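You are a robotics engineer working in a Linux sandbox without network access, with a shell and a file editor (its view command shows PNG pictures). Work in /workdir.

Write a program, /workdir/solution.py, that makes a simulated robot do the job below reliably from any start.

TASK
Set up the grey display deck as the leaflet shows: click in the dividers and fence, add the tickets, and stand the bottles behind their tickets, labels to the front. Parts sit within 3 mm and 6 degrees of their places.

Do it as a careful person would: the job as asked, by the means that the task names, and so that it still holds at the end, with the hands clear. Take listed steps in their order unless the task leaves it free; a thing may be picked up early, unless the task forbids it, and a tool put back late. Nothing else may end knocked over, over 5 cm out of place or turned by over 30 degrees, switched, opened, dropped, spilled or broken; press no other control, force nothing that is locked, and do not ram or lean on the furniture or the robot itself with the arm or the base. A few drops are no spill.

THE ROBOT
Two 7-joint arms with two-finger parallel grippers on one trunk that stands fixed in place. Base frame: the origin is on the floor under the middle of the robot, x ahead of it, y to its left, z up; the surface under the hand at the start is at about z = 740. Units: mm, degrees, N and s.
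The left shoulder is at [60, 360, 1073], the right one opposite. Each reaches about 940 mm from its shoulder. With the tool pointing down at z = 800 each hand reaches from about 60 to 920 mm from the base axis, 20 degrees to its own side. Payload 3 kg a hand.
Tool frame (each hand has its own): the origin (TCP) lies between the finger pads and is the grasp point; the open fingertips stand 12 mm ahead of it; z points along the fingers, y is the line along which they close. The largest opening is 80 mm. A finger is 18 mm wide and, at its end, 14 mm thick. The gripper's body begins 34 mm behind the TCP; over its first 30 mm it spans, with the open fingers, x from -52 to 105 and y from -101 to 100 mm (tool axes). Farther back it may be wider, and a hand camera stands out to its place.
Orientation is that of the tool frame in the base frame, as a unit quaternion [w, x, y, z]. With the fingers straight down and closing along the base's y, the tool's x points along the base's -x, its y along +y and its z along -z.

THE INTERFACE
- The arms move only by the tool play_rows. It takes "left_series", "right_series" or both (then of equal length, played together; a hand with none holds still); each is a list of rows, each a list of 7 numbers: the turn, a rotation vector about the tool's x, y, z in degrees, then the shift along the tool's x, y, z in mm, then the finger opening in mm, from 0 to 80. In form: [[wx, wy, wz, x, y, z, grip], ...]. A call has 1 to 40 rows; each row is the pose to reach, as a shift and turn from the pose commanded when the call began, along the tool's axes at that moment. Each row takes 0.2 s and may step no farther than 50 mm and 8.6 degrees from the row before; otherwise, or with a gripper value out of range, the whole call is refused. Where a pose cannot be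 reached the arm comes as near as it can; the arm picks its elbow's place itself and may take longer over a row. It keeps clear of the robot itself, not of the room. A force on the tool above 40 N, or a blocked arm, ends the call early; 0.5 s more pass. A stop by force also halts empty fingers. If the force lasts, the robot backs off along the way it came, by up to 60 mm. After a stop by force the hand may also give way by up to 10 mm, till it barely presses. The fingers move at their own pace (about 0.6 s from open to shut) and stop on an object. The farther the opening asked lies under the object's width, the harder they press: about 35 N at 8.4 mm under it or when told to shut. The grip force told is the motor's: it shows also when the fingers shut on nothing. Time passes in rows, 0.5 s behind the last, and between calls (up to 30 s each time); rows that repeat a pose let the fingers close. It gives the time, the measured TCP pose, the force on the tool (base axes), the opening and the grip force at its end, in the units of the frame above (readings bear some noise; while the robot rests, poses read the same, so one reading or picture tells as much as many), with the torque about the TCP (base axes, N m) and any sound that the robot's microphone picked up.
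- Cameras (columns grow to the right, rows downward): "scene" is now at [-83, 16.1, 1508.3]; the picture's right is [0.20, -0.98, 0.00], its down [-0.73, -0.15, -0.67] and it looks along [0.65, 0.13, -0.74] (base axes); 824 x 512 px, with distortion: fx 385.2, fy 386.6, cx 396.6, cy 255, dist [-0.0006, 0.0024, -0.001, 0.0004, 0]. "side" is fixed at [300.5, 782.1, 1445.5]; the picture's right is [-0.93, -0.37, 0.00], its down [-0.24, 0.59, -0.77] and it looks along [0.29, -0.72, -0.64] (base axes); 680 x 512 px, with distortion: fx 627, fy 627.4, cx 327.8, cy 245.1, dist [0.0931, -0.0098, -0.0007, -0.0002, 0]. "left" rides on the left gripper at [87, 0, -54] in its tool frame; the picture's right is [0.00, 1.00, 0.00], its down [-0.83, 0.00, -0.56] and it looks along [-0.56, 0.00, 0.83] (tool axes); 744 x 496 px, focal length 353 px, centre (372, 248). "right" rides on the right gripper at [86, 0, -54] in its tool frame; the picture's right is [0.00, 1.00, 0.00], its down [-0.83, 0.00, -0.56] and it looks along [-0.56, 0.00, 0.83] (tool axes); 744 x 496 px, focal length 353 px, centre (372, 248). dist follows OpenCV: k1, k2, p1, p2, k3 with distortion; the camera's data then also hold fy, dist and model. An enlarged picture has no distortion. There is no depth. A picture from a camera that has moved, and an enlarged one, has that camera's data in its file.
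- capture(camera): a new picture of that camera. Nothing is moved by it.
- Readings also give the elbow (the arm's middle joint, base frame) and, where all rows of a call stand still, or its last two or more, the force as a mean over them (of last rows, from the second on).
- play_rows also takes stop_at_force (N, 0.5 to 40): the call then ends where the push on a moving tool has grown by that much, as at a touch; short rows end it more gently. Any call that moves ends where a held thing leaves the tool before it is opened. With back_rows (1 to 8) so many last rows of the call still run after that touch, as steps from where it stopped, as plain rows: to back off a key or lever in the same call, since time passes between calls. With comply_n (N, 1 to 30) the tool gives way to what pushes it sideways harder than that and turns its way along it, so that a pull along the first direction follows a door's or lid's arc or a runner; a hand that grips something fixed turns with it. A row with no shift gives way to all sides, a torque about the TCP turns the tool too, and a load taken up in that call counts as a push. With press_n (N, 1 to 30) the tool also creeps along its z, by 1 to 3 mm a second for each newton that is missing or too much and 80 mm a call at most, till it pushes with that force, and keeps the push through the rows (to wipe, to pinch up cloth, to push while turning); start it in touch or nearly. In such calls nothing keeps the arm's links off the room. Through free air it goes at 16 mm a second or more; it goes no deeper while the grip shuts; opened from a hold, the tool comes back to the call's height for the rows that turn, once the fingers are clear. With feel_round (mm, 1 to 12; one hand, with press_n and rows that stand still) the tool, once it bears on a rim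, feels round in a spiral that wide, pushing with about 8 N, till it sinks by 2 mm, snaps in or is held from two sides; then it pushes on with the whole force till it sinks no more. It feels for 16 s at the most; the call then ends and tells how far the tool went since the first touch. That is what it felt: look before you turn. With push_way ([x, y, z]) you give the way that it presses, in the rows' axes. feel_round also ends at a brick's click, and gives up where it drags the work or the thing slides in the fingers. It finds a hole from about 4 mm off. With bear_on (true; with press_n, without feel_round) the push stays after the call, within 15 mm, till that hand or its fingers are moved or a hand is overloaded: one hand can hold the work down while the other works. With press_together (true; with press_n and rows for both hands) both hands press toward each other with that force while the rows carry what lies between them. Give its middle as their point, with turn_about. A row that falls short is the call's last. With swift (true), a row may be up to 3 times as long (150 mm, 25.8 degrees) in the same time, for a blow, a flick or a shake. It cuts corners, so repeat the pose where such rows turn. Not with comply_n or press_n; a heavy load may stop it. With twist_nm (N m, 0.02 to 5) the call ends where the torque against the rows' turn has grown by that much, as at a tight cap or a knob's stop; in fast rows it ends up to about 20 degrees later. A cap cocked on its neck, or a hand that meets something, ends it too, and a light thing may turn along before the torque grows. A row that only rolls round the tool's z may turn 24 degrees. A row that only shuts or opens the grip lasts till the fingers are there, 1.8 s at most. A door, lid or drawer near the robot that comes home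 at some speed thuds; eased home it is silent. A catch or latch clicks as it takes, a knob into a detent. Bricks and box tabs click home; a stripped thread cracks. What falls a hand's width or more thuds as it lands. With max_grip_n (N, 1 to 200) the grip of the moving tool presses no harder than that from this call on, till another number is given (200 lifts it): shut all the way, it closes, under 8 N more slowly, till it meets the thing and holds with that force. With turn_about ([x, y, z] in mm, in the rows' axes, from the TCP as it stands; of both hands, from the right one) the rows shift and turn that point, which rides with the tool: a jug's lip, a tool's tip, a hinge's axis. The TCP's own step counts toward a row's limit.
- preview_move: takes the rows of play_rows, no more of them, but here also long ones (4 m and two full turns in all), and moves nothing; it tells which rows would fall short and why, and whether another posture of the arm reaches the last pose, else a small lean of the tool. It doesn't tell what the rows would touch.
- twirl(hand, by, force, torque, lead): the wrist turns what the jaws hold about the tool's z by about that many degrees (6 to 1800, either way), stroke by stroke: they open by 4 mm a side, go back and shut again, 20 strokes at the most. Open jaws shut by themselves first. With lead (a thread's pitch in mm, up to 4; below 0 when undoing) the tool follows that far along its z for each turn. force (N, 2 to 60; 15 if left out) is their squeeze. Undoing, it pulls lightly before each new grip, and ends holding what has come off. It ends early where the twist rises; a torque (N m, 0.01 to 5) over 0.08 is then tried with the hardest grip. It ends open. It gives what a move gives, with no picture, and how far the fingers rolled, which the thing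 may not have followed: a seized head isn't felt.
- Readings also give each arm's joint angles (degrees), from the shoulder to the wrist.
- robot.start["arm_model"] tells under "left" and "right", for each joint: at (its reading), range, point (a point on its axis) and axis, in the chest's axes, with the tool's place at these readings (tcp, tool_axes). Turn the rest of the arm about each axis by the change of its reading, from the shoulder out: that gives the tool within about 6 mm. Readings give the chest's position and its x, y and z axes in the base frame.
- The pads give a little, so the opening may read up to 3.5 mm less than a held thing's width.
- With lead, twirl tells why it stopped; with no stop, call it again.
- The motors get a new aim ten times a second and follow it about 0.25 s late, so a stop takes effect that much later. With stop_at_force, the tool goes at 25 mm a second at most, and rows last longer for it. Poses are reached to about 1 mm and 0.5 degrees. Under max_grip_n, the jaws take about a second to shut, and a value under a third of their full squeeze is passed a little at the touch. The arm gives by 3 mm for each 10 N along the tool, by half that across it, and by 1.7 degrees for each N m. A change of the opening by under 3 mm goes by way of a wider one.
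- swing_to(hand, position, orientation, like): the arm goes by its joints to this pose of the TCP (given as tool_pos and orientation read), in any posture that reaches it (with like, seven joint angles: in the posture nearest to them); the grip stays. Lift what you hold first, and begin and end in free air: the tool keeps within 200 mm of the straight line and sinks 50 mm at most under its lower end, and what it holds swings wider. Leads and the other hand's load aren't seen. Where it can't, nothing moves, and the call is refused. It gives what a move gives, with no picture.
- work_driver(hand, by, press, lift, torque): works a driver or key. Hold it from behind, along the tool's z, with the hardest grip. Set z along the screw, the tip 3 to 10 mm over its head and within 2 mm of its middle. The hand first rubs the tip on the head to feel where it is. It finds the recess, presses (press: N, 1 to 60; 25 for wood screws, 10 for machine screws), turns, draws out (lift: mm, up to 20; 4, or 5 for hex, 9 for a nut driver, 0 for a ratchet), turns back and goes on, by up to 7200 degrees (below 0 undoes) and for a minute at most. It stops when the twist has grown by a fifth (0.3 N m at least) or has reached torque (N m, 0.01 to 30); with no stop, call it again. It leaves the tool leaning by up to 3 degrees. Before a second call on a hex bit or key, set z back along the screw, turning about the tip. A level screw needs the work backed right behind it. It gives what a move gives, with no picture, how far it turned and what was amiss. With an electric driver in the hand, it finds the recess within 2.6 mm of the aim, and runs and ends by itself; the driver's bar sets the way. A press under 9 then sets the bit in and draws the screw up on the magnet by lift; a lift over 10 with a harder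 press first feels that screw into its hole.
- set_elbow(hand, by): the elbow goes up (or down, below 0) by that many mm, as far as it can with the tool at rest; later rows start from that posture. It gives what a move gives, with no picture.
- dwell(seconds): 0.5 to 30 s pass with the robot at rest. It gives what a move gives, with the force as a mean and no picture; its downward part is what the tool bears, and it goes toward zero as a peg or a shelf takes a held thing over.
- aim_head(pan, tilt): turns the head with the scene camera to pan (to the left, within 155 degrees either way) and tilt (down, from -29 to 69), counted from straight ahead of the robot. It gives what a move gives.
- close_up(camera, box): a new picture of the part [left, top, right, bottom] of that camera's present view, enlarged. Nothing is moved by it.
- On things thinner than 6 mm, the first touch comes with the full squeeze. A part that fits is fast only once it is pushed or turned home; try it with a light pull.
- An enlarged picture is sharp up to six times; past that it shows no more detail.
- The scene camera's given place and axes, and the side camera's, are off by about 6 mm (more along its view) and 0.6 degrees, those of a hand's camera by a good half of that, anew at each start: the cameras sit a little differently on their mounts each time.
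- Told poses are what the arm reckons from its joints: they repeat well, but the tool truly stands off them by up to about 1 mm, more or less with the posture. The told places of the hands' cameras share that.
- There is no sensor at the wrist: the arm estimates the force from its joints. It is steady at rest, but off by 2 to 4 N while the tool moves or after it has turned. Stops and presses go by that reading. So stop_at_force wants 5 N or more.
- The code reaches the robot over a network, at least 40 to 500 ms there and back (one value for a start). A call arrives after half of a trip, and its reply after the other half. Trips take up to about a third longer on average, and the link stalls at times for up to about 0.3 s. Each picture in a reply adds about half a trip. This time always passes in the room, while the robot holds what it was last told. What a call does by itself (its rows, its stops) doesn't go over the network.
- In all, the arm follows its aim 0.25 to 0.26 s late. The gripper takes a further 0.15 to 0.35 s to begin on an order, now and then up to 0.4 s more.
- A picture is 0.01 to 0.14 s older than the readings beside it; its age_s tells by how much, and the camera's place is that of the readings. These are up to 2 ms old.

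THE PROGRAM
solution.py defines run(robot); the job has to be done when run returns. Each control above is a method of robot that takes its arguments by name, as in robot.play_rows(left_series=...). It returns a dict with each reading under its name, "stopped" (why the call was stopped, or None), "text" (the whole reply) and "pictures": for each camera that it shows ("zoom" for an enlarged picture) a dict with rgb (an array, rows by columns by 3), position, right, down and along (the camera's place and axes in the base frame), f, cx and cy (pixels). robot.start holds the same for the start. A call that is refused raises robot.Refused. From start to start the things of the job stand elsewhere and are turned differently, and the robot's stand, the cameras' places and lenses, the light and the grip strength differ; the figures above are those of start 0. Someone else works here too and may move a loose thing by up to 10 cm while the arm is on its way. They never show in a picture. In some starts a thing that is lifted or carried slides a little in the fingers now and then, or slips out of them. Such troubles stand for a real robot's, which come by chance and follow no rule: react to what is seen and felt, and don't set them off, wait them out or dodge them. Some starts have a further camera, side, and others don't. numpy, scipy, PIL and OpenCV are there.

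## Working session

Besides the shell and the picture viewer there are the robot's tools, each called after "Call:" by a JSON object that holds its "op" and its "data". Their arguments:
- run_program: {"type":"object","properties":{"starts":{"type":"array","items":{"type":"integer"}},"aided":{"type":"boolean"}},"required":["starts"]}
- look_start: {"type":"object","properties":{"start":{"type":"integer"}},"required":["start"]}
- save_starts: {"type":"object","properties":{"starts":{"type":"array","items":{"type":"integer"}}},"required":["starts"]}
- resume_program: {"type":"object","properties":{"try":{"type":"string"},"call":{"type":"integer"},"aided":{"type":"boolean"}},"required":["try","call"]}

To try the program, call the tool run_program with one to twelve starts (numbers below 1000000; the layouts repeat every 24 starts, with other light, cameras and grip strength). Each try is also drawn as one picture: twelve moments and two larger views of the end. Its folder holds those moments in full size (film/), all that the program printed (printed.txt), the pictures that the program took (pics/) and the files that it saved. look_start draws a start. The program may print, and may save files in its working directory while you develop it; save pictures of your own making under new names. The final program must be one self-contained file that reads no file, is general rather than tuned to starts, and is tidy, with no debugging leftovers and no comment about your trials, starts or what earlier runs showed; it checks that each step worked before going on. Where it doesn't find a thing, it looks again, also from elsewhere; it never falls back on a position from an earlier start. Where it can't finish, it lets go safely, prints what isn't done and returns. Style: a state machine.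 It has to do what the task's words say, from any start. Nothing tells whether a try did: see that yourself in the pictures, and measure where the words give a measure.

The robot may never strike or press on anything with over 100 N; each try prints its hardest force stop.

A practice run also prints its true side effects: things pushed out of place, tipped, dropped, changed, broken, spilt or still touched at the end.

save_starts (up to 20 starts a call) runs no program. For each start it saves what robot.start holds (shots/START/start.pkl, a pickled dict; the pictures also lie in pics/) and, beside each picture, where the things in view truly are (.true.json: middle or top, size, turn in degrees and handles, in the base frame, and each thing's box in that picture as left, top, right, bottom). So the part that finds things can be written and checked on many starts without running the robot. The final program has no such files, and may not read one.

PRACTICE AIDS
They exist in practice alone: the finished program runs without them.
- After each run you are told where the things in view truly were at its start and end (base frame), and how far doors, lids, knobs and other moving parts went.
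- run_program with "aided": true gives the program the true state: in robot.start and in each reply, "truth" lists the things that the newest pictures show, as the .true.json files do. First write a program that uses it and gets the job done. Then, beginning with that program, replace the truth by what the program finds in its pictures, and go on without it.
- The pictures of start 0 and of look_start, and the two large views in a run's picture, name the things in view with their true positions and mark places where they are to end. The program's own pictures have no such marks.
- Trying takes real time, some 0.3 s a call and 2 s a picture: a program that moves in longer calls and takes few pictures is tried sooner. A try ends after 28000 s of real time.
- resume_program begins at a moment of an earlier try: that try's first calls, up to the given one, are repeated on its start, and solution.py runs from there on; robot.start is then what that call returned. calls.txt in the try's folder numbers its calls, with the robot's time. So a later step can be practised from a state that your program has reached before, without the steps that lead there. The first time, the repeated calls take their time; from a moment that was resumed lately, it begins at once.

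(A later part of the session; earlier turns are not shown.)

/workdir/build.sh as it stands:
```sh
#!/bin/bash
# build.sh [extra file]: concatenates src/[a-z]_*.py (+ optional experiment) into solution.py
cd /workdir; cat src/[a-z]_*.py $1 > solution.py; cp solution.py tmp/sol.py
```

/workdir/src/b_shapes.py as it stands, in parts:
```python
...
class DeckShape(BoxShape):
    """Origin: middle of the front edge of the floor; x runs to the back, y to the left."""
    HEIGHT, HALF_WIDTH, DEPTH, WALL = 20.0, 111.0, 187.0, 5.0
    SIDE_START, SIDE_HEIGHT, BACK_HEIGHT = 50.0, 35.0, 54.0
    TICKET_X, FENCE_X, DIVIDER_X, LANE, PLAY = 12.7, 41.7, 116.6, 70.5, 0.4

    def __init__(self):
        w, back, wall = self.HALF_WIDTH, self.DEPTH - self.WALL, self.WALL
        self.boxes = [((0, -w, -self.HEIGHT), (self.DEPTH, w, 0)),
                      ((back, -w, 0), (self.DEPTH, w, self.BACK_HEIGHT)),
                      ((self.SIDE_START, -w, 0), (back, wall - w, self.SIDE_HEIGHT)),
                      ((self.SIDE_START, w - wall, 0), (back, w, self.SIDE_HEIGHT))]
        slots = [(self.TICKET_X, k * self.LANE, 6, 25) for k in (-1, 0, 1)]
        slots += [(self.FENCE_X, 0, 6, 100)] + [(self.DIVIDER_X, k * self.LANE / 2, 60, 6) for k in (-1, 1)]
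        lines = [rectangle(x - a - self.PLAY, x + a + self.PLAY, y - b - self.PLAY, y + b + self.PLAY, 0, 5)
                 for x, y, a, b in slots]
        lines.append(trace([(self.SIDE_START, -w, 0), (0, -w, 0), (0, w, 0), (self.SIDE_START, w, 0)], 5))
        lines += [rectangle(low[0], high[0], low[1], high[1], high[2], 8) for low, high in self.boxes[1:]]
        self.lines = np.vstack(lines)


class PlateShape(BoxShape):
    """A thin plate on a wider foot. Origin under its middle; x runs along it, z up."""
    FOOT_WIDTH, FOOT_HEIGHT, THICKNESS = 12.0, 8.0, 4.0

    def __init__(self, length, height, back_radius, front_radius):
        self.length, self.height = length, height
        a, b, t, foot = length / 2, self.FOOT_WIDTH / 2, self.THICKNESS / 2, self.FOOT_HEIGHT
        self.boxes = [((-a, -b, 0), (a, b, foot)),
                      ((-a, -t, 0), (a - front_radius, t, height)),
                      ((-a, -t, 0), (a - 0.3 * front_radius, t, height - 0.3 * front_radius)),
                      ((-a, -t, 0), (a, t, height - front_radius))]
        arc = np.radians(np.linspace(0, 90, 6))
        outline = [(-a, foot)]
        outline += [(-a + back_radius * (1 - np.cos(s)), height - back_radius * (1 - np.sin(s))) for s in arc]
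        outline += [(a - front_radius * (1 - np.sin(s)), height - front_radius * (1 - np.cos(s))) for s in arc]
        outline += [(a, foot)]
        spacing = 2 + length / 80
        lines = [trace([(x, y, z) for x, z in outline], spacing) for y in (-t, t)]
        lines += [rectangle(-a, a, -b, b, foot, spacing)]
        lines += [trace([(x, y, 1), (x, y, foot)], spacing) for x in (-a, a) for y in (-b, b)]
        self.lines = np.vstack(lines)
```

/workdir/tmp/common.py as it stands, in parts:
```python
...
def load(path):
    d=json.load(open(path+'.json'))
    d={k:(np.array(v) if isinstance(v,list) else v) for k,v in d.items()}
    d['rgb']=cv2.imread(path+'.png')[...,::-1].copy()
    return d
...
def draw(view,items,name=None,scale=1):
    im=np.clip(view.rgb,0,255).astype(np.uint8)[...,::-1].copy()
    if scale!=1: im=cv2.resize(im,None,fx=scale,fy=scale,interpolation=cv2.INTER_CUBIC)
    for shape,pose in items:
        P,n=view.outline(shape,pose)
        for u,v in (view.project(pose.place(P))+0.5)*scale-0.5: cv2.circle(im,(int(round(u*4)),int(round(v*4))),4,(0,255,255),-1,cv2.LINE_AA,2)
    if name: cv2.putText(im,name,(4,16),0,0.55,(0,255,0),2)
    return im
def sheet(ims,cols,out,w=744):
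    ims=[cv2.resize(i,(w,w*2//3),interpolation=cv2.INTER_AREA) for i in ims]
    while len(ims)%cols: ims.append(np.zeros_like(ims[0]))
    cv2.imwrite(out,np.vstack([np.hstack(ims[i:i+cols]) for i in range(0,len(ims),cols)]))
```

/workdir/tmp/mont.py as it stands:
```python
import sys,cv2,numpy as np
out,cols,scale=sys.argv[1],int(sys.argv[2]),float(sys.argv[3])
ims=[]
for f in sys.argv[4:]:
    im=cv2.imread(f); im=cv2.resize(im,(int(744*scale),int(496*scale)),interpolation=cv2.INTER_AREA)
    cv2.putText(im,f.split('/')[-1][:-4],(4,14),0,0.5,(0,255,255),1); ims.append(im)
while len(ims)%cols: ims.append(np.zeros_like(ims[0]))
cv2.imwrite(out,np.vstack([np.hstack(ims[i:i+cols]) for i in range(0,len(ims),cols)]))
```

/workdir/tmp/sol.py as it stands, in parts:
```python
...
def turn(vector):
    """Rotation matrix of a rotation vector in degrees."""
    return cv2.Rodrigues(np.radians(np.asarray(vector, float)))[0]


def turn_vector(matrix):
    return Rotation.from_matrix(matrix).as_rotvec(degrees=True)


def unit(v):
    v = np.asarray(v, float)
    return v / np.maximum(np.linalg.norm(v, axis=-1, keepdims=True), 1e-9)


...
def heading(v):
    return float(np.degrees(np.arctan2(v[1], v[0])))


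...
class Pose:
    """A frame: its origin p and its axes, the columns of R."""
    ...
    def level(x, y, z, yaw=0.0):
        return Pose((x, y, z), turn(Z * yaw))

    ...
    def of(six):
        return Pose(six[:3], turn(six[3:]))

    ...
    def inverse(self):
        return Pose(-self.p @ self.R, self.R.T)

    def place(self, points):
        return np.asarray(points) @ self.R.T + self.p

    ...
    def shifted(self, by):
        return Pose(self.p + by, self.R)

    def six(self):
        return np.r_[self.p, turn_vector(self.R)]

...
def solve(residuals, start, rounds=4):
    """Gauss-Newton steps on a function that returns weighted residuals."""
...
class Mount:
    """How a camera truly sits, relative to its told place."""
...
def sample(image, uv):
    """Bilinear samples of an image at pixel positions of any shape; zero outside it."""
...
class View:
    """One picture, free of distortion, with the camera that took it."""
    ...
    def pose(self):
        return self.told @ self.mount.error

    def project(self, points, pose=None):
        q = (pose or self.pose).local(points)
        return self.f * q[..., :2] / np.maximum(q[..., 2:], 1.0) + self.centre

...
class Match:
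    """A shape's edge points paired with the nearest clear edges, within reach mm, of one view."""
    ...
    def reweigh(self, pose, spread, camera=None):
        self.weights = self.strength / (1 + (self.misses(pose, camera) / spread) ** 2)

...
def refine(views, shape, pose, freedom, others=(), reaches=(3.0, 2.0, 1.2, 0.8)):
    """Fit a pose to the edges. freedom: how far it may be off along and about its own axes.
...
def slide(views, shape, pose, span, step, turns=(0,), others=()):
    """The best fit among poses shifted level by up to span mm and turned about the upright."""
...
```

```bash
cd /workdir; python3 - <<'E'
import re
s=open('src/b_shapes.py').read()
s=s.replace("20.0, 111.0, 187.0, 5.0","18.0, 112.0, 187.0, 5.6").replace("50.0, 35.0, 54.0","50.4, 32.0, 52.0").replace("12.7, 41.7, 116.6, 70.5, 0.4","13.0, 42.0, 116.5, 70.75, 0.5")
open('src/b_shapes.py','w').write(s)
E
./build.sh; cd tmp; cat > b.py <<'E'
from common import *
from sol import *
mr,ml=Mount(Pose.of([0.12,-3.1,-0.85,0.08,-0.21,-0.14])),Mount(Pose.of([1.01,-2.81,-0.91,0.16,-0.19,0.03]))
V=lambda n,m:View(load(f'../runs/005_start0/pics/{n:03d}_zoom'),m)
src=np.array([(63,552),(450,542),(451,566),(64,577),(177,590),(200,590),(206,822),(183,823),(314,586),(337,586),(341,819),(318,820)],float)-(0,496)
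dst=np.array([(36,-100),(36,100),(48,100),(48,-100),(56.5,-41.4),(56.5,-29.4),(176.5,-29.4),(176.5,-41.4),(56.5,29.4),(56.5,41.4),(176.5,41.4),(176.5,29.4)])
H,_=cv2.findHomography(src,np.c_[(125-dst[:,1])*3,(200-dst[:,0])*3])
plan=cv2.warpPerspective(cv2.imread('../runs/005_start0/pics/020_zoom.png'),H,(750,600))
hsv=cv2.cvtColor(plan,cv2.COLOR_BGR2HSV)
n,l,st,c=cv2.connectedComponentsWithStats((hsv[...,2]>105).astype(np.uint8))
for s,cc in zip(st,c):
    if 50<s[2]<160 and abs(s[2]-s[3])<12: print('disc',(200-(s[1]+s[3]/2-.5)/3).round(1),(125-(s[0]+s[2]/2-.5)/3).round(1),s[2:4]/3)
def ortho(v,pose,xr,zr,y,k):
    x,z=np.meshgrid(np.arange(*xr,1/k),np.arange(*zr,1/k)[::-1])
    im=sample(v.rgb,v.project(pose.place(np.dstack([x,y+0*x,z]))))[...,::-1].astype(np.uint8).copy()
    return im
ims=[plan]
DIV=PlateShape(120,58,4,16); FEN=PlateShape(200,32,5,5); TIC=PlateShape(50,38,1,1)
for sh,ns,p in [(DIV,(22,25,27),Pose.level(705,-176,740,192)),(FEN,(27,30),Pose.level(588,-245,740,-9)),(TIC,(32,35),Pose.level(504,95,740,-77))]:
    vs=[V(n,mr) for n in ns]
    p,s=slide(vs,sh,p,5,1,(-2,-1,0,1,2)); p,q=refine(vs,sh,p,(3,3,2,0,0,2)); print(p.six().round(2),s,q)
    ims.append(draw(vs[0],[(sh,p)]))
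    if sh is TIC: ims.append(draw(vs[1],[(sh,p)]))
v=V(59,ml); p=Pose.level(626,314,763,-1)
x,y=np.meshgrid(np.arange(-93,93,.25),np.arange(-62,62,.25))
im=sample(v.rgb,v.project(p.place(np.dstack([x,y,0*x]))))[...,::-1].astype(np.uint8).copy()
for i in range(-90,91,10): cv2.line(im,((i+93)*4,130),((i+93)*4,140 if i%50 else 150),(0,255,0),1)
ims.append(im)
sheet(ims,2,'m1.png')
E
python3 b.py
```

```text
disc 140.8 -2.0 [42.33333333 46.        ]
disc 140.0 -71.3 [27.         27.66666667]
disc 141.0 70.7 [23.66666667 23.66666667]
disc 140.8 -0.2 [23.33333333 24.        ]
disc 83.7 -2.3 [42.33333333 45.66666667]
disc 83.2 -71.5 [26.66666667 27.33333333]
disc 83.7 70.5 [24.         23.66666667]
disc 83.7 -0.3 [23.66666667 23.66666667]
[ 704.   -176.82  739.86   -0.     -0.   -167.79] 0.5950549048343072 0.9568733153638814
[ 586.5  -246.27  740.64    0.      0.     -9.02] 0.6951539366016242 0.9527272727272728
[503.73  93.98 739.22   0.     0.   -77.61] 0.36654546587048675 0.9831223628691983
```

View /workdir/tmp/m1.png

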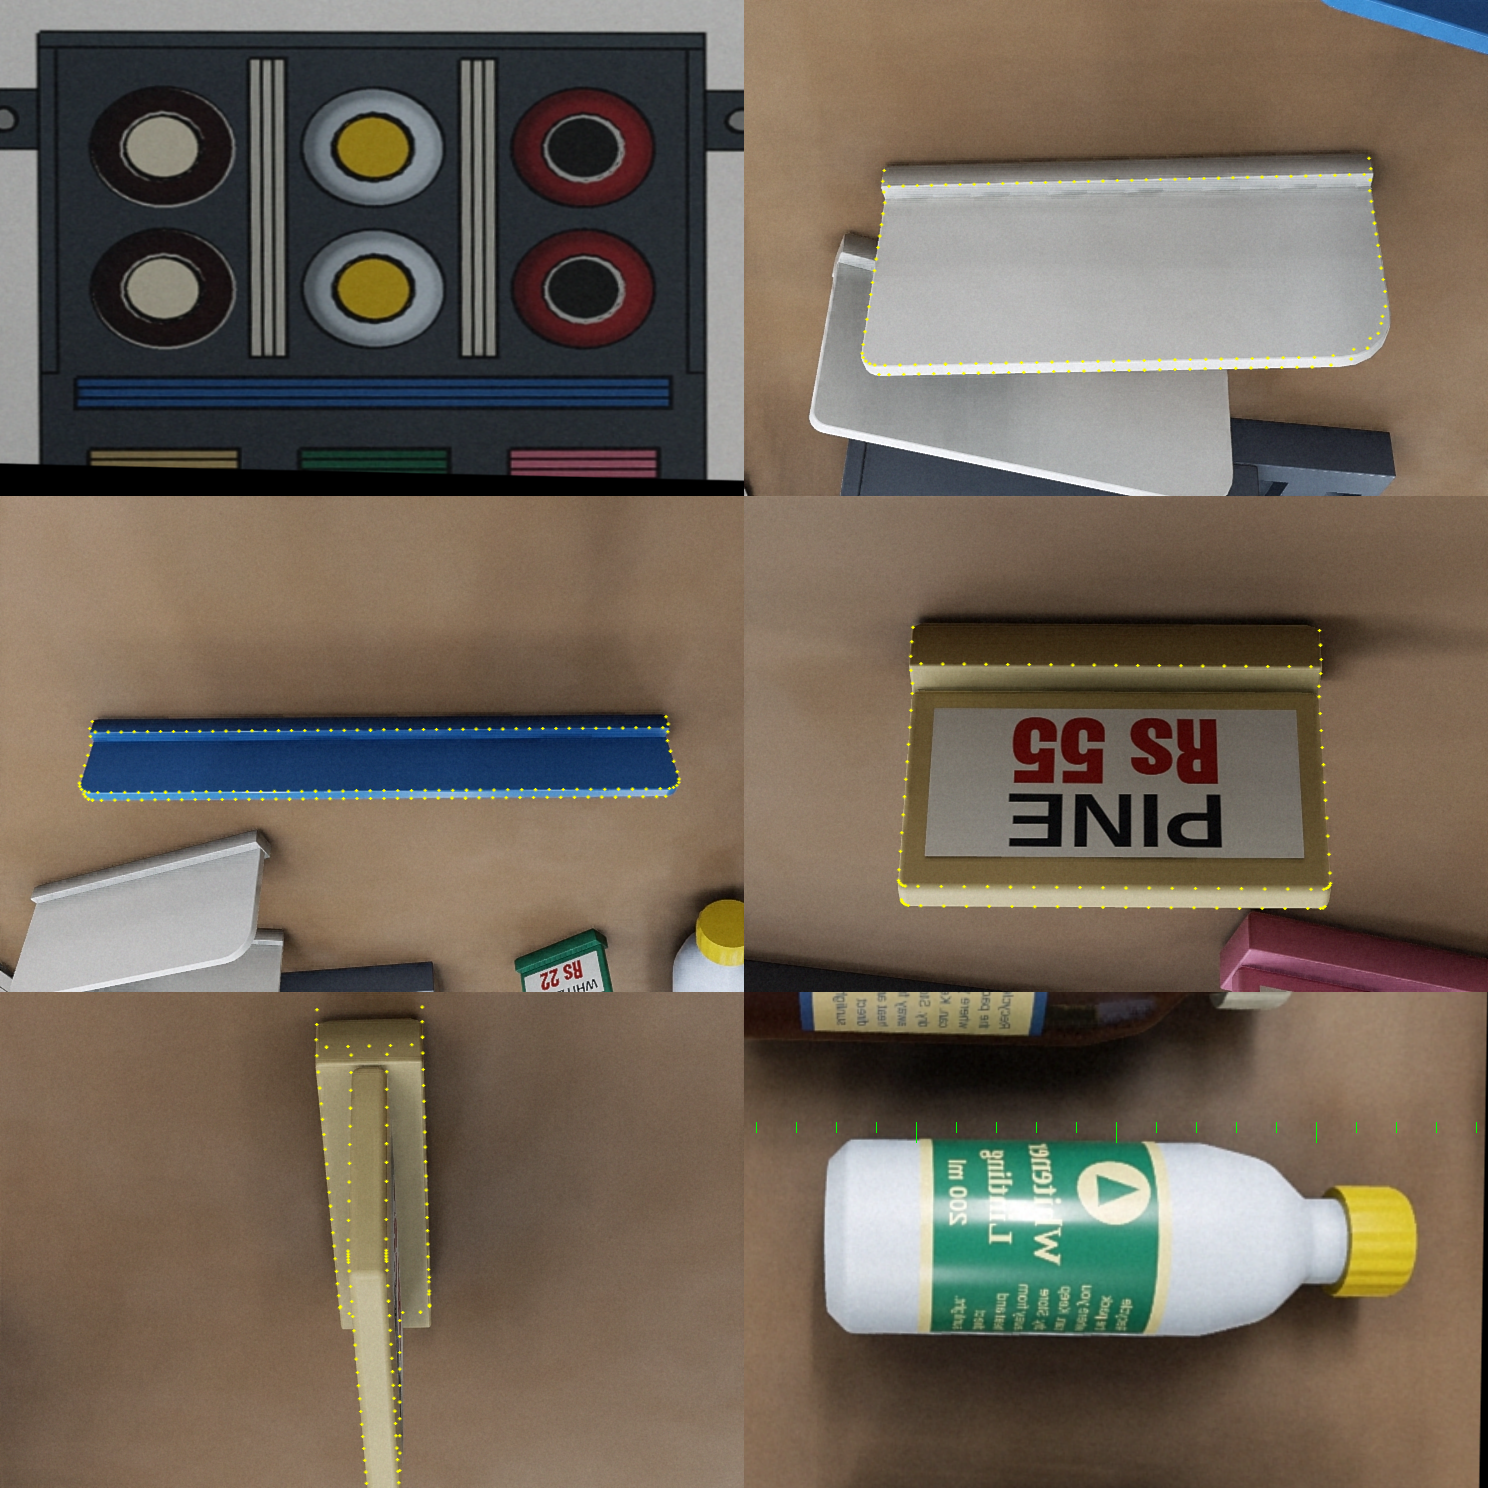

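```bash
cd /workdir
sed -i 's/    FOOT_WIDTH, FOOT_HEIGHT, THICKNESS = 12.0, 8.0, 4.0/    FOOT_WIDTH, FOOT_HEIGHT, THICKNESS = 12.0, 8.0, 4.0/' src/b_shapes.py
cat >> src/b_shapes.py <<'E'
class BottleShape:
    """Origin in the middle of its base, z up its axis, x toward the middle of its label."""
    RADIUS, CAP_RADIUS, CAP_START, height = 24.0, 13.7, 126.5, 142.0
    BODY = np.array([(0, 20.0), (5, 24.0), (92, 24.0), (98, 23.4), (104, 21.8), (110, 19.0),
                     (115, 15.2), (120, 10.6), (126.5, 10.6)])
    bounds = np.array([-24.0, -24, 0]), np.array([24.0, 24, 142])

    def radius(self, z):
        return np.where(z > self.CAP_START, self.CAP_RADIUS, np.interp(z, *self.BODY.T))

    def distance(self, points):
        z = points[..., 2]
        radial = np.hypot(points[..., 0], points[..., 1]) - self.radius(z)
        axial = np.maximum(-z, z - self.height)
        return np.hypot(np.maximum(radial, 0), np.maximum(axial, 0)) + np.minimum(np.maximum(radial, axial), 0)

    def edges(self, eye):
        """Its contour as seen from the eye, and the rims of its cap and base."""
        z = np.r_[np.arange(7, 119, 3.0), np.arange(128.5, 141, 2.0)]
        r, slope = self.radius(z), self.radius(z + 0.5) - self.radius(z - 0.5)
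        cosine = (r + slope * (eye[2] - z)) / max(np.hypot(eye[0], eye[1]), 1.0)
        z, r, slope, cosine = (a[np.abs(cosine) < 0.97] for a in (z, r, slope, cosine))
        points, ways = [], []
        for side in (-1, 1):
            a = np.arctan2(eye[1], eye[0]) + side * np.arccos(cosine)
            points.append(np.column_stack([r * np.cos(a), r * np.sin(a), z]))
            ways.append(unit(np.column_stack([slope * np.cos(a), slope * np.sin(a), np.ones_like(a)])))
        a = np.radians(np.arange(0, 360, 10))
        ring = np.column_stack([np.cos(a), np.sin(a), 0 * a])
        for radius, level, slopes in ((self.CAP_RADIUS, self.height, None), (self.CAP_RADIUS, self.CAP_START, None),
                                      (20.0, 0, (0.8, 1e3)), (self.RADIUS, 5, (0, 0.8))):
            rim, keep = ring * radius + Z * level, np.ones(len(a), bool)
            if slopes:
                facing = [((eye - rim) * (ring - s * Z)).sum(1) > 0 for s in slopes]
                keep = facing[0] != facing[1]
            points.append(rim[keep])
            ways.append(np.cross(Z, ring)[keep])
        return np.vstack(points), np.vstack(ways)


class HandShape(BoxShape):
    """The gripper with its camera and wrist, in the tool frame."""

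    def __init__(self, opening):
        g = opening / 2
        self.fingers = []
        for low, high in (((-9, g, -8), (9, g + 14, 12)), ((-11, g, -34), (11, g + 26, -8))):
            self.fingers += [(low, high), ((low[0], -high[1], low[2]), (high[0], -low[1], high[2]))]
        self.body = [((-52, -101, -100), (35, 101, -34)), ((35, -25, -90), (105, 25, -34)),
                     ((-52, -52, -260), (52, 52, -100))]
        self.boxes = self.fingers + self.body


DECK, BOTTLE = DeckShape(), BottleShape()
DIVIDER, FENCE, TICKET = PlateShape(120, 58, 4, 14), PlateShape(200, 32, 5, 5), PlateShape(50, 38, 1, 1)


E
cat > src/e_arm.py <<'E'
# ----------------------------------------------------------------------------
# The arms
# ----------------------------------------------------------------------------

DOWN = np.diag([-1.0, 1.0, -1.0])     # fingers straight down, camera on the robot's side
OPEN, SHUT = 80.0, 0.0


def pointing_down(position, yaw=0.0, tilt=0.0):
    """A tool pose; a positive tilt swings the fingers away from the camera's side."""
    return Pose(position, turn(Z * yaw) @ turn(-Y * tilt) @ DOWN)


def between(a, b, shares):
    """Poses at these shares of the straight way from a to b."""
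    vector = turn_vector(a.R.T @ b.R)
    return [Pose(a.p + s * (b.p - a.p), a.R @ turn(s * vector)) for s in shares]


def length_in_steps(a, b, step_mm, step_deg):
    return max(np.linalg.norm(b.p - a.p) / step_mm, np.linalg.norm(turn_vector(a.R.T @ b.R)) / step_deg, 1e-6)


def paced(path, step_mm, step_deg):
    """Poses along a path of waypoints, starting and ending gently, no farther apart than the steps."""
    marks = np.cumsum([0] + [length_in_steps(a, b, step_mm, step_deg) for a, b in zip(path, path[1:])])
    count, speeds = 0, np.zeros(0)
    while speeds.sum() < marks[-1]:
        count += 1
        speeds = np.minimum(0.34 * np.minimum(np.arange(count, 0, -1), np.arange(1, count + 1)), 1)
    poses = []
    for s in np.cumsum(speeds) * marks[-1] / speeds.sum():
        i = min(np.searchsorted(marks, s), len(path) - 1)
        poses += between(path[i - 1], path[i], [(s - marks[i - 1]) / (marks[i] - marks[i - 1])])
    return poses


class Link:
    """The robot, with its newest readings."""

    def __init__(self, robot):
        self.robot, self.readings = robot, dict(robot.start)

    def __call__(self, control, **arguments):
        reply = getattr(self.robot, control)(**arguments)
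        self.readings.update(reply)
        return reply


class Arm:
    def __init__(self, link, side):
        self.link, self.side = link, side
        self.mount, self.opening = Mount(), self.gap
        first = View(link.readings["pictures"][side], self.mount)
        self.camera, self.lens = self.pose.inverse() @ first.told, first

    def reading(self, name):
        return np.array(self.link.readings[f"{self.side}_{name}"], float)

    @property
    def pose(self):
        w, *xyz = self.reading("orientation")
        return Pose(self.reading("tool_pos"), Rotation.from_quat([*xyz, w]).as_matrix())

    @property
    def gap(self):
        return float(self.reading("finger_gap"))

    def play(self, steps, **options):
        """Play poses given relative to the tool as it stands."""
        rows = [[*map(float, turn_vector(s.R)), *map(float, s.p), self.opening] for s in steps]
        return self.link("play_rows", **{f"{self.side}_series": rows}, **options)

    def move(self, *path, step_mm=45.0, step_deg=8.0, **options):
        """Go through the waypoints; gives the reply of the last call."""
        base = self.pose
        poses = paced([base, *path], step_mm, step_deg)
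        for i in range(0, len(poses), 40):
            reply = self.play([base.inverse() @ p for p in poses[i:i + 40]], **options)
            if reply["stopped"]:
                break
            base = poses[min(i + 39, len(poses) - 1)]
        return reply

    def grip(self, opening, **options):
        self.opening = float(opening)
        return self.play([Pose()], **options)

    def swing(self, pose, like=None):
        x, y, z, w = Rotation.from_matrix(pose.R).as_quat().tolist()
        options = {} if like is None else {"like": [float(q) for q in like]}
        return self.link("swing_to", hand=self.side, position=pose.p.tolist(), orientation=[w, x, y, z], **options)

    def look(self, points=None):
        """A picture from the hand camera, enlarged to show these points."""
        eye = self.pose @ self.camera @ self.mount.error
        return take(self.link, self.side, self.lens, eye, points, self.mount, [(HandShape(self.gap), self.pose)])


def take(link, camera, lens, eye, points, mount, blockers=()):
    if points is None:
        return View(link("capture", camera=camera)["pictures"][camera], mount, blockers)
    uv = np.clip(lens.project(points, eye), 0, lens.size)
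    share = np.clip((np.ptp(uv, axis=0) / lens.size).max(), 1 / 5, 1)
    half = share * lens.size / 2
    middle = np.clip((uv.min(0) + uv.max(0)) / 2, half, lens.size - half)
    box = [int(round(v)) for v in (*(middle - half), *(middle + half))]
    return View(link("close_up", camera=camera, box=box)["pictures"]["zoom"], mount, blockers)


def corners(shape, pose, margin=0.0):
    low, high = shape.bounds
    return pose.place(np.array(list(itertools.product(*zip(low - margin, high + margin)))))


def calibrate(views, deck):
    """Fit the deck's pose and the mounting error of one camera to its views of the deck."""
    mount, cameras = views[0].mount, []
    for view in views:
        seen = slide([view], DECK, deck, 20, 2.5, (-2, -1, 0, 1, 2))[0]
        seen, share = refine([view], DECK, seen, (10, 10, 10, 2, 2, 2))
        if share > 0.5:
            cameras.append((view, Match(view, DECK, seen, 0.8), seen))
    if len(cameras) < 3:
        return None
    for _, match, seen in cameras:
        match.reweigh(seen, 0.3)

    def residuals(x):
        pose, error, wobbles = Pose.level(*x[:4]), Pose.of(x[4:10]), x[10:].reshape(-1, 6)
        misses = [match.misses(pose, view.told @ error @ Pose.of(wobble)) * match.weights / 0.5
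                  for (view, match, _), wobble in zip(cameras, wobbles)]
        return np.concatenate(misses + [x[4:10] / (3, 3, 3, 0.3, 0.3, 0.3),
                                        (wobbles / (0.4, 0.4, 0.4, 0.05, 0.05, 0.05)).ravel()])
    x = solve(residuals, np.r_[cameras[0][2].p, cameras[0][2].yaw, np.zeros(6 + 6 * len(cameras))])
    mount.error = Pose.of(x[4:10])
    return Pose.level(*x[:4])


E
cat > tmp/exp1.py <<'E'
def say(tag,r,h='right'):
    extra=[l for l in r['text'].split('\n') if not l.startswith(('left','right','chest','head','time'))]
    print(tag,r['time_s'],r[h+'_tool_pos'],r[h+'_force'],r[h+'_finger_gap'],r[h+'_grip_force'],r['stopped'],extra)
def viewpose(arm,target,dist,yaw,tilt,off=-10):
    R=pointing_down((0,0,0),yaw,tilt).R
    d=R@arm.camera.R@np.array([0,np.sin(np.radians(off)),np.cos(np.radians(off))])
    return Pose(np.array(target)-dist*d-R@arm.camera.p,R)
def run(robot):
    np.set_printoptions(suppress=True,precision=2,linewidth=150)
    link=Link(robot); L,R=Arm(link,'left'),Arm(link,'right')
    scene=View(robot.start['pictures']['scene'],Mount())
    L.swing(pointing_down((400,450,1100)))
    deck=Pose.level(588,50,758); views=[]
    for yaw,tilt,d in [(-50,0,330),(0,20,380),(0,0,330),(85,-10,330)]:
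        R.move(viewpose(R,deck.place((85,0,10)),d,yaw,tilt))
        print(R.reading('joint angles'))
        views.append(R.look(corners(DECK,deck,10)))
    deck=calibrate(views,deck); print(deck.six(),R.mount.error.six())
    for shape,p0,slot in [(DIVIDER,Pose.level(719,-120,740,165),Pose.level(DECK.DIVIDER_X,DECK.LANE/2,-8,180)),(DIVIDER,Pose.level(705,-176,740,192),Pose.level(DECK.DIVIDER_X,-DECK.LANE/2,-8,180)),
                          (FENCE,Pose.level(588,-245,740,171),Pose.level(DECK.FENCE_X,0,-8,-90)),(TICKET,Pose.level(564,151,740,-96),Pose.level(DECK.TICKET_X,-DECK.LANE,-8,-90))]:
        grasp=Pose((0,0,shape.height-7),np.diag([1.,-1,-1]))
        R.opening=22.
        R.move(R.pose.shifted(Z*(950-R.pose.p[2])),(p0@grasp).shifted(Z*150),(p0@grasp).shifted(Z*70))
        v=R.look(corners(shape,p0,15))
        p,s=slide([v],shape,p0,6,1,(-2,-1,0,1,2)); p,q=refine([v],shape,p,(3,3,0.5,0,0,2)); print('part',p.six(),s,q)
        say('down',R.move((p@grasp).shifted(Z*25),p@grasp,step_mm=20))
        say('grip',R.grip(0))
        held=R.pose.inverse()@p
        goal=deck@slot
        R.move(R.pose.shifted(Z*80),(goal@held.inverse()).shifted(Z*75),(goal@held.inverse()).shifted(Z*16),step_mm=35)
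        for k in range(3):
            part=R.pose@held
            v=R.look(np.vstack([corners(shape,part,15),deck.place([(0,0,0)])]))
            tool=v.told@R.camera.inverse(); part=tool@held
            part,q=refine([v],shape,part,(3,1,3,.5,2,.5)); held=tool.inverse()@part
            d2,q2=refine([v],DECK,deck,(2,2,0.5,0,0,.5),[(shape,part)])
            err=(d2@slot).inverse()@part
            print('held',held.inverse().six(),round(q,2),'deck',d2.six(),round(q2,2),'err',err.six())
            want=(d2@slot).shifted(Z*(14 if k<2 else 10))@held.inverse()
            say('nudge',R.play([tool.inverse()@want]*2))
        take(link,'scene',scene,scene.pose,corners(DECK,deck.shifted(Z*40),40),scene.mount)
        say('in',R.play([Pose((0,0,z)) for z in np.arange(1,13,1.)],stop_at_force=10))
        say('press',R.play([Pose()]*8,press_n=20))
        say('pull',R.play([Pose((0,0,-z)) for z in np.arange(0.5,9.1,0.5)],stop_at_force=6))
        say('open',R.grip(14))
        R.move(R.pose.shifted(Z*60))
        v=R.look(corners(shape,goal,15))
        part,q=refine([v],shape,goal,(1,1,3,2,2,1),[(DECK,deck)]); print('seated',(goal.inverse()@part).six(),q)
E
./build.sh tmp/exp1.py
```

```text
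(no output)
```

Call:
{"op": "run_program", "data": {"starts": [0]}}

```text
start 0: the program crashed; ended at 12 s after 9 calls; force stops 0; side effects: none; picture: runs/006_start0/film.png
truly, at the start (base frame, mm): pine price ticket middle [504.0, 95.0, 759.0], turned -77.0 degrees; small pine disinfectant bottle middle [597.0, 241.0, 762.0], turned -91.0 degrees; small pine disinfectant bottle middle [623.0, 402.0, 763.0], turned -92.0 degrees; whitener price ticket middle [520.0, -67.0, 759.0], turned 35.0 degrees; small fabric whitener bottle middle [626.0, 314.0, 762.0], turned -91.0 degrees; small fabric whitener bottle middle [438.0, -45.0, 762.0], turned -173.0 degrees; rose price ticket middle [564.0, 151.0, 759.0], turned -96.0 degrees; small rose floor cleaner bottle middle [795.0, 379.0, 763.0], turned -175.0 degrees; small rose floor cleaner bottle middle [755.0, 235.0, 811.0], turned 40.0 degrees; lane divider middle [719.0, -120.0, 769.0], turned -105.0 degrees; lane divider middle [705.0, -176.0, 769.0], turned -78.0 degrees; front fence middle [588.0, -245.0, 756.0], turned -9.0 degrees; offer peg middle [560.0, 558.0, 752.0], turned 90.0 degrees; thumb nut middle [680.0, 493.0, 747.0], turned 90.0 degrees; offer peg middle [620.0, 558.0, 752.0], turned 90.0 degrees
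truly, at the end (base frame, mm): pine price ticket middle [504.0, 95.0, 759.0], turned -77.0 degrees; small pine disinfectant bottle middle [597.0, 241.0, 762.0], turned -91.0 degrees; small pine disinfectant bottle middle [623.0, 402.0, 763.0], turned -92.0 degrees; whitener price ticket middle [520.0, -67.0, 759.0], turned 35.0 degrees; small fabric whitener bottle middle [626.0, 314.0, 762.0], turned -91.0 degrees; small fabric whitener bottle middle [438.0, -45.0, 762.0], turned -173.0 degrees; rose price ticket middle [564.0, 151.0, 759.0], turned -96.0 degrees; small rose floor cleaner bottle middle [795.0, 379.0, 763.0], turned -175.0 degrees; small rose floor cleaner bottle middle [755.0, 235.0, 811.0], turned 40.0 degrees; lane divider middle [719.0, -120.0, 769.0], turned -105.0 degrees; lane divider middle [705.0, -176.0, 769.0], turned -78.0 degrees; front fence middle [588.0, -245.0, 756.0], turned -9.0 degrees; shelf display leaflet middle [914.0, 57.0, 873.0], turned -87.0 degrees; offer peg middle [560.0, 558.0, 752.0], turned 90.0 degrees; offer peg middle [620.0, 558.0, 752.0], turned 90.0 degrees; drink mix name block middle [560.0, 645.0, 756.0], turned -85.0 degrees
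[31.  37.9  9.4 71.9 -6.3 71.1 90.7]
[ 31.4   7.3  13.4 121.7 -25.   38.8  62.1]
[24.9 29.9 14.  85.4 -7.5 65.6 40.1]
[ 22.5  45.3  22.   59.8 -22.4  84.8 -41.9]
Traceback (most recent call last):
  File "solution.py", line 569, in run
    deck=calibrate(views,deck); print(deck.six(),R.mount.error.six())
                                      ^^^^^^^^
AttributeError: 'NoneType' object has no attribute 'six'
```

```bash
cd /workdir; cat $(ls -d runs/* | tail -1)/printed.txt | head -40
```

```text
[31.  37.9  9.4 71.9 -6.3 71.1 90.7]
[ 31.4   7.3  13.4 121.7 -25.   38.8  62.1]
[24.9 29.9 14.  85.4 -7.5 65.6 40.1]
[ 22.5  45.3  22.   59.8 -22.4  84.8 -41.9]
Traceback (most recent call last):
  File "solution.py", line 569, in run
    deck=calibrate(views,deck); print(deck.six(),R.mount.error.six())
                                      ^^^^^^^^
AttributeError: 'NoneType' object has no attribute 'six'
```

```bash
cd /workdir; python3 - <<'E'
s=open('src/b_shapes.py').read()
a=s.index('class HandShape'); b=s.index('DECK, BOTTLE =')
s=s[:a]+'''class HandShape(BoxShape):
    """The fingers, and unless left out the gripper's body, camera and wrist, in the tool frame."""

    def __init__(self, opening, body=True):
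        g = opening / 2
        self.boxes = []
        for low, high in (((-9, g, -8), (9, g + 14, 12)), ((-11, g, -34), (11, g + 26, -8))):
            self.boxes += [(low, high), ((low[0], -high[1], low[2]), (high[0], -low[1], high[2]))]
        if body:
            self.boxes += [((-52, -101, -100), (35, 101, -34)), ((35, -25, -90), (105, 25, -34)),
                           ((-52, -52, -260), (52, 52, -100))]


'''+s[b:]
open('src/b_shapes.py','w').write(s)
s=open('src/e_arm.py').read()
s=s.replace("self.mount, [(HandShape(self.gap), self.pose)])","self.mount,\n                    [(HandShape(self.gap, body=False), self.pose)])")
open('src/e_arm.py','w').write(s)
E
./build.sh tmp/exp1.py
```

```text
(no output)
```

Call:
{"op": "run_program", "data": {"starts": [0]}}

```text
start 0: the program ran to its end; ended at 111 s after 81 calls; force stops 0; side effects: none; picture: runs/007_start0/film.png
truly, at the start (base frame, mm): pine price ticket middle [504.0, 95.0, 759.0], turned -77.0 degrees; small pine disinfectant bottle middle [597.0, 241.0, 762.0], turned -91.0 degrees; small pine disinfectant bottle middle [623.0, 402.0, 763.0], turned -92.0 degrees; whitener price ticket middle [520.0, -67.0, 759.0], turned 35.0 degrees; small fabric whitener bottle middle [626.0, 314.0, 762.0], turned -91.0 degrees; small fabric whitener bottle middle [438.0, -45.0, 762.0], turned -173.0 degrees; rose price ticket middle [564.0, 151.0, 759.0], turned -96.0 degrees; small rose floor cleaner bottle middle [795.0, 379.0, 763.0], turned -175.0 degrees; small rose floor cleaner bottle middle [755.0, 235.0, 811.0], turned 40.0 degrees; lane divider middle [719.0, -120.0, 769.0], turned -105.0 degrees; lane divider middle [705.0, -176.0, 769.0], turned -78.0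 degrees; front fence middle [588.0, -245.0, 756.0], turned -9.0 degrees; offer peg middle [560.0, 558.0, 752.0], turned 90.0 degrees; thumb nut middle [680.0, 493.0, 747.0], turned 90.0 degrees; offer peg middle [620.0, 558.0, 752.0], turned 90.0 degrees
truly, at the end (base frame, mm): pine price ticket middle [504.0, 95.0, 759.0], turned -77.0 degrees; small pine disinfectant bottle middle [597.0, 241.0, 762.0], turned -91.0 degrees; small pine disinfectant bottle middle [623.0, 402.0, 763.0], turned -92.0 degrees; whitener price ticket middle [520.0, -67.0, 759.0], turned 35.0 degrees; small fabric whitener bottle middle [626.0, 314.0, 762.0], turned -91.0 degrees; small fabric whitener bottle middle [438.0, -45.0, 762.0], turned -173.0 degrees; rose price ticket middle [601.0, -20.0, 769.0], turned -90.0 degrees; small rose floor cleaner bottle middle [795.0, 379.0, 763.0], turned -175.0 degrees; small rose floor cleaner bottle middle [755.0, 235.0, 811.0], turned 40.0 degrees; lane divider middle [704.0, 86.0, 779.0], turned -90.0 degrees; lane divider middle [704.0, 15.0, 779.0], turned -90.0 degrees; front fence middle [630.0, 54.0, 770.0], turned 90.0 degrees; shelf display leaflet middle [914.0, 57.0, 873.0], turned -87.0 degrees; offer peg middle [560.0, 558.0, 752.0], turned 90.0 degrees; offer peg middle [620.0, 558.0, 752.0], turned 90.0 degrees; drink mix name block middle [560.0, 645.0, 756.0], turned -85.0 degrees
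   0.49   24.55 -179.71   -0.21   -0.47] 0.99 deck [586.96  50.72 756.32   0.     0.    -0.02] 0.74 err [ 0.72  1.45 16.01  0.74  0.21 -0.54]
nudge 72.6 [630.0, 50.5, 787.1] [-4.2, 0.9, -3.3] 3.5 35.0 None []
held [  -0.21    0.46   25.26 -179.86   -0.23   -0.42] 1.0 deck [586.9   50.91 756.14   0.     0.    -0.06] 0.64 err [-0.01  0.02 13.15 -0.33 -0.04  0.29]
nudge 73.8 [629.9, 50.7, 787.9] [-4.2, 1.8, -3.2] 3.5 34.5 None []
held [  -0.13    0.46   25.55 -179.94   -0.24   -0.12] 1.0 deck [586.95  50.86 756.14   0.     0.    -0.04] 0.64 err [ 0.1   0.26 14.11  0.25 -0.12  0.28]
nudge 75.0 [629.8, 50.6, 784.2] [-2.8, 3.3, -2.4] 3.5 35.0 None []
in 77.7 [630.4, 50.9, 779.0] [0.6, -1.7, 0.5] 3.5 34.6 stopped in row 10 (right hand): the force on the tool changed by as much as was asked; the commanded pose now lies on the row's line, as far along as the tool got ["stopped in row 10 (right hand): the force on the tool changed by as much as was asked; the commanded pose now lies on the row's line, as far along as the tool got"]
press 79.9 [630.6, 51.5, 778.4] [-5.3, -5.9, 20.0] 3.5 34.9 None []
pull 84.1 [630.3, 51.6, 778.5] [1.1, 0.7, 5.8] 3.5 35.1 None []
open 85.5 [630.2, 51.6, 778.6] [-0.4, 0.4, 0.4] 13.4 0.1 None []
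seated [ 0.01 -0.71  0.07 -0.   -0.16  0.  ] 0.9662921348314607
part [563.66 150.82 739.86  -0.    -0.   -96.74] 0.5481119779035031 0.9930555555555556
down 91.4 [564.2, 151.4, 771.0] [-3.3, -0.3, 3.8] 21.4 0.1 None []
grip 92.6 [564.1, 151.0, 771.0] [-1.0, 0.1, 3.2] 3.5 34.7 None []
held [ -0.03   0.51  31.78 179.95   0.03  -0.29] 0.99 deck [587.46  50.76 756.33   0.     0.    -0.14] 0.69 err [ 0.28 -0.12 15.22  0.45 -0.23  0.07]
nudge 96.6 [602.0, -20.4, 794.6] [-1.6, -0.4, 0.6] 3.5 34.6 None []
held [  -0.1     0.53   31.7  -179.95    0.02    0.07] 1.0 deck [587.78  50.7  756.44   0.     0.    -0.39] 0.59 err [-0.02  0.56 14.19 -0.27  0.29  0.29]
nudge 97.8 [600.9, -20.5, 794.6] [-2.2, 0.2, 0.8] 3.5 35.1 None []
held [   0.05    0.47   31.91 -179.96   -0.17    0.06] 1.0 deck [587.6   50.63 756.37   0.     0.    -0.25] 0.69 err [ 0.07 -0.3  14.27 -0.23  0.32 -0.45]
nudge 99.0 [601.0, -20.3, 790.1] [-1.6, 0.4, 1.9] 3.5 36.0 None []
in 102.2 [601.3, -20.8, 781.1] [-3.6, -1.6, 7.2] 3.5 35.5 None []
press 104.3 [601.6, -20.7, 781.0] [-8.9, -5.2, 19.6] 3.5 34.6 None []
pull 108.5 [601.2, -20.8, 781.2] [0.0, -0.5, 0.4] 3.5 34.8 None []
open 109.7 [601.3, -20.8, 781.2] [0.4, -0.2, 0.4] 13.4 0.0 None []
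seated [-0.53 -0.51  1.21  0.1  -0.37 -0.08] 1.0
```

```bash
cd /workdir; cat $(ls -d runs/* | tail -1)/printed.txt | head -42
```

```text
[30.9 37.6  9.5 72.3 -6.1 70.9 90.8]
[ 31.5   7.3  13.4 121.8 -25.5  38.6  62.7]
[24.8 29.9 14.  85.4 -7.6 65.9 40. ]
[ 22.7  45.5  21.9  59.4 -22.6  85.  -42.1]
[588.22  49.97 755.91   0.     0.    -0.12] [-0.37 -3.94  1.19  0.07 -0.23 -0.13]
part [ 718.56 -120.77  739.87    0.      0.    165.1 ] 0.6617813349698137 0.9887640449438202
down 19.3 [719.1, -121.0, 790.8] [0.4, -1.1, 0.2] 22.2 0.0 None []
grip 20.4 [719.2, -121.3, 790.7] [-0.2, -1.0, 0.2] 3.5 35.0 None []
held [  -0.68    0.45   50.67 -179.96   -0.3     0.09] 0.97 deck [588.11  49.71 756.42   0.     0.    -0.2 ] 1.0 err [ 0.03  0.01 15.8   0.31  0.07 -0.26]
nudge 24.7 [705.2, 84.7, 813.2] [-0.3, -1.9, 0.1] 3.5 34.9 None []
held [  -0.68    0.4    50.7  -179.91   -0.38    0.12] 0.98 deck [588.03  50.03 756.13   0.     0.    -0.17] 1.0 err [ 0.36 -0.29 14.08 -0.21 -0.07 -0.34]
nudge 25.8 [705.2, 84.6, 813.1] [-0.5, -1.9, -0.2] 3.5 35.2 None []
held [  -0.66    0.41   50.7  -179.89   -0.36    0.11] 0.98 deck [588.05  50.15 756.35   0.     0.    -0.18] 0.99 err [ 0.37 -0.28 13.97 -0.26 -0.06  0.17]
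nudge 27.0 [705.9, 85.0, 808.7] [-0.5, -1.1, 0.2] 3.5 34.5 None []
in 29.6 [705.4, 85.2, 806.1] [0.1, -0.4, -0.7] 3.5 35.0 stopped in row 9 (right hand): the force on the tool changed by as much as was asked; the commanded pose now lies on the row's line, as far along as the tool got ["stopped in row 9 (right hand): the force on the tool changed by as much as was asked; the commanded pose now lies on the row's line, as far along as the tool got"]
press 31.8 [705.4, 84.9, 800.5] [-13.0, -7.7, 18.9] 3.5 35.3 None ['heard: snap']
pull 32.6 [705.4, 84.9, 800.5] [-4.3, -0.9, 0.9] 3.5 34.9 stopped in row 1 (right hand): the force on the tool changed by as much as was asked; the commanded pose now lies on the row's line, as far along as the tool got ["stopped in row 1 (right hand): the force on the tool changed by as much as was asked; the commanded pose now lies on the row's line, as far along as the tool got"]
open 34.5 [705.3, 84.8, 800.5] [-0.1, -0.1, 0.1] 13.4 0.0 None []
seated [ 0.45  0.09  1.93 -0.07 -0.48 -0.02] 0.9774011299435028
part [ 704.23 -176.6   739.96   -0.     -0.   -167.79] 0.6557256495533674 0.9888888888888889
down 40.9 [704.5, -176.6, 791.3] [-0.4, -1.0, -0.1] 21.4 0.1 None []
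grip 42.0 [704.4, -176.7, 791.1] [-0.1, -1.8, 0.5] 3.5 35.5 None []
held [ -0.07   0.46  51.22 179.99   0.27  -0.21] 0.98 deck [587.89  50.45 756.68   0.     0.    -0.11] 0.86 err [ 0.26 -0.15 14.78 -0.14  0.11 -0.22]
nudge 46.2 [704.0, 14.6, 813.5] [0.3, -0.7, -0.2] 3.5 34.8 None []
held [  -0.06    0.43   51.25 -179.94   -0.32    0.2 ] 0.98 deck [587.89  50.74 756.67   0.     0.    -0.16] 0.86 err [ 0.52 -0.13 13.48 -0.15  0.06 -0.19]
nudge 47.4 [705.2, 14.4, 814.1] [-0.6, -0.8, -1.0] 3.5 34.8 None []
held [  -0.05    0.42   51.35 -179.92   -0.35    0.2 ] 0.97 deck [588.09  50.45 756.54   0.     0.    -0.1 ] 0.86 err [-0.45  0.49 13.87  0.21 -0.21  0.07]
nudge 48.6 [704.4, 14.2, 810.4] [-0.4, -0.2, -0.7] 3.5 34.8 None []
in 51.6 [704.5, 14.2, 801.1] [0.0, -0.9, 1.9] 3.5 34.7 stopped in row 12 (right hand): the force on the tool changed by as much as was asked; the commanded pose now lies on the row's line, as far along as the tool got ['heard: snap', "stopped in row 12 (right hand): the force on the tool changed by as much as was asked; the commanded pose now lies on the row's line, as far along as the tool got"]
press 53.8 [704.6, 14.2, 801.1] [-8.4, -7.2, 20.1] 3.5 35.0 None []
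pull 58.0 [704.6, 14.2, 801.1] [-0.1, -0.1, 1.5] 3.5 35.3 None []
open 59.2 [704.3, 14.3, 800.0] [-0.1, 0.9, -0.8] 13.4 0.0 None []
seated [ 0.29 -0.01  0.81  0.06 -0.01  0.03] 1.0
part [ 585.74 -244.35  739.98    0.      0.    171.05] 0.7663610950393879 0.8839779005524862
down 65.8 [585.8, -244.5, 764.6] [-0.7, 0.7, -0.7] 21.4 0.1 None []
grip 67.0 [585.9, -244.5, 764.5] [-0.8, 1.7, -0.2] 3.5 34.8 None []
held [  -0.23    0.49   24.55 -179.71   -0.21   -0.47] 0.99 deck [586.96  50.72 756.32   0.     0.    -0.02] 0.74 err [ 0.72  1.45 16.01  0.74  0.21 -0.54]
nudge 72.6 [630.0, 50.5, 787.1] [-4.2, 0.9, -3.3] 3.5 35.0 None []
held [  -0.21    0.46   25.26 -179.86   -0.23   -0.42] 1.0 deck [586.9   50.91 756.14   0.     0.    -0.06] 0.64 err [-0.01  0.02 13.15 -0.33 -0.04  0.29]
nudge 73.8 [629.9, 50.7, 787.9] [-4.2, 1.8, -3.2] 3.5 34.5 None []
held [  -0.13    0.46   25.55 -179.94   -0.24   -0.12] 1.0 deck [586.95  50.86 756.14   0.     0.    -0.04] 0.64 err [ 0.1   0.26 14.11  0.25 -0.12  0.28]
nudge 75.0 [629.8, 50.6, 784.2] [-2.8, 3.3, -2.4] 3.5 35.0 None []
```

```bash
cd /workdir/runs/007_start0/pics; F=($(ls *zoom.png)); python3 /workdir/tmp/mont.py /workdir/tmp/m1.png 2 0.85 ${F[7]} ${F[8]} ${F[19]} ${F[20]} ${F[25]} ${F[26]}; cd /workdir; grep -ho '"foot_top_z": \[7[0-9.]*, 778' shots/*/pics/000_scene.true.json | sort | uniq -c;  grep -ho '"foot_top_z": \[7[0-9.]*, 77[0-9]' shots/*/pics/000_scene.true.json | sort | uniq -c
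```

```text
     84 "foot_top_z": [740.0, 778
     28 "foot_top_z": [740.0, 772
     84 "foot_top_z": [740.0, 778
```

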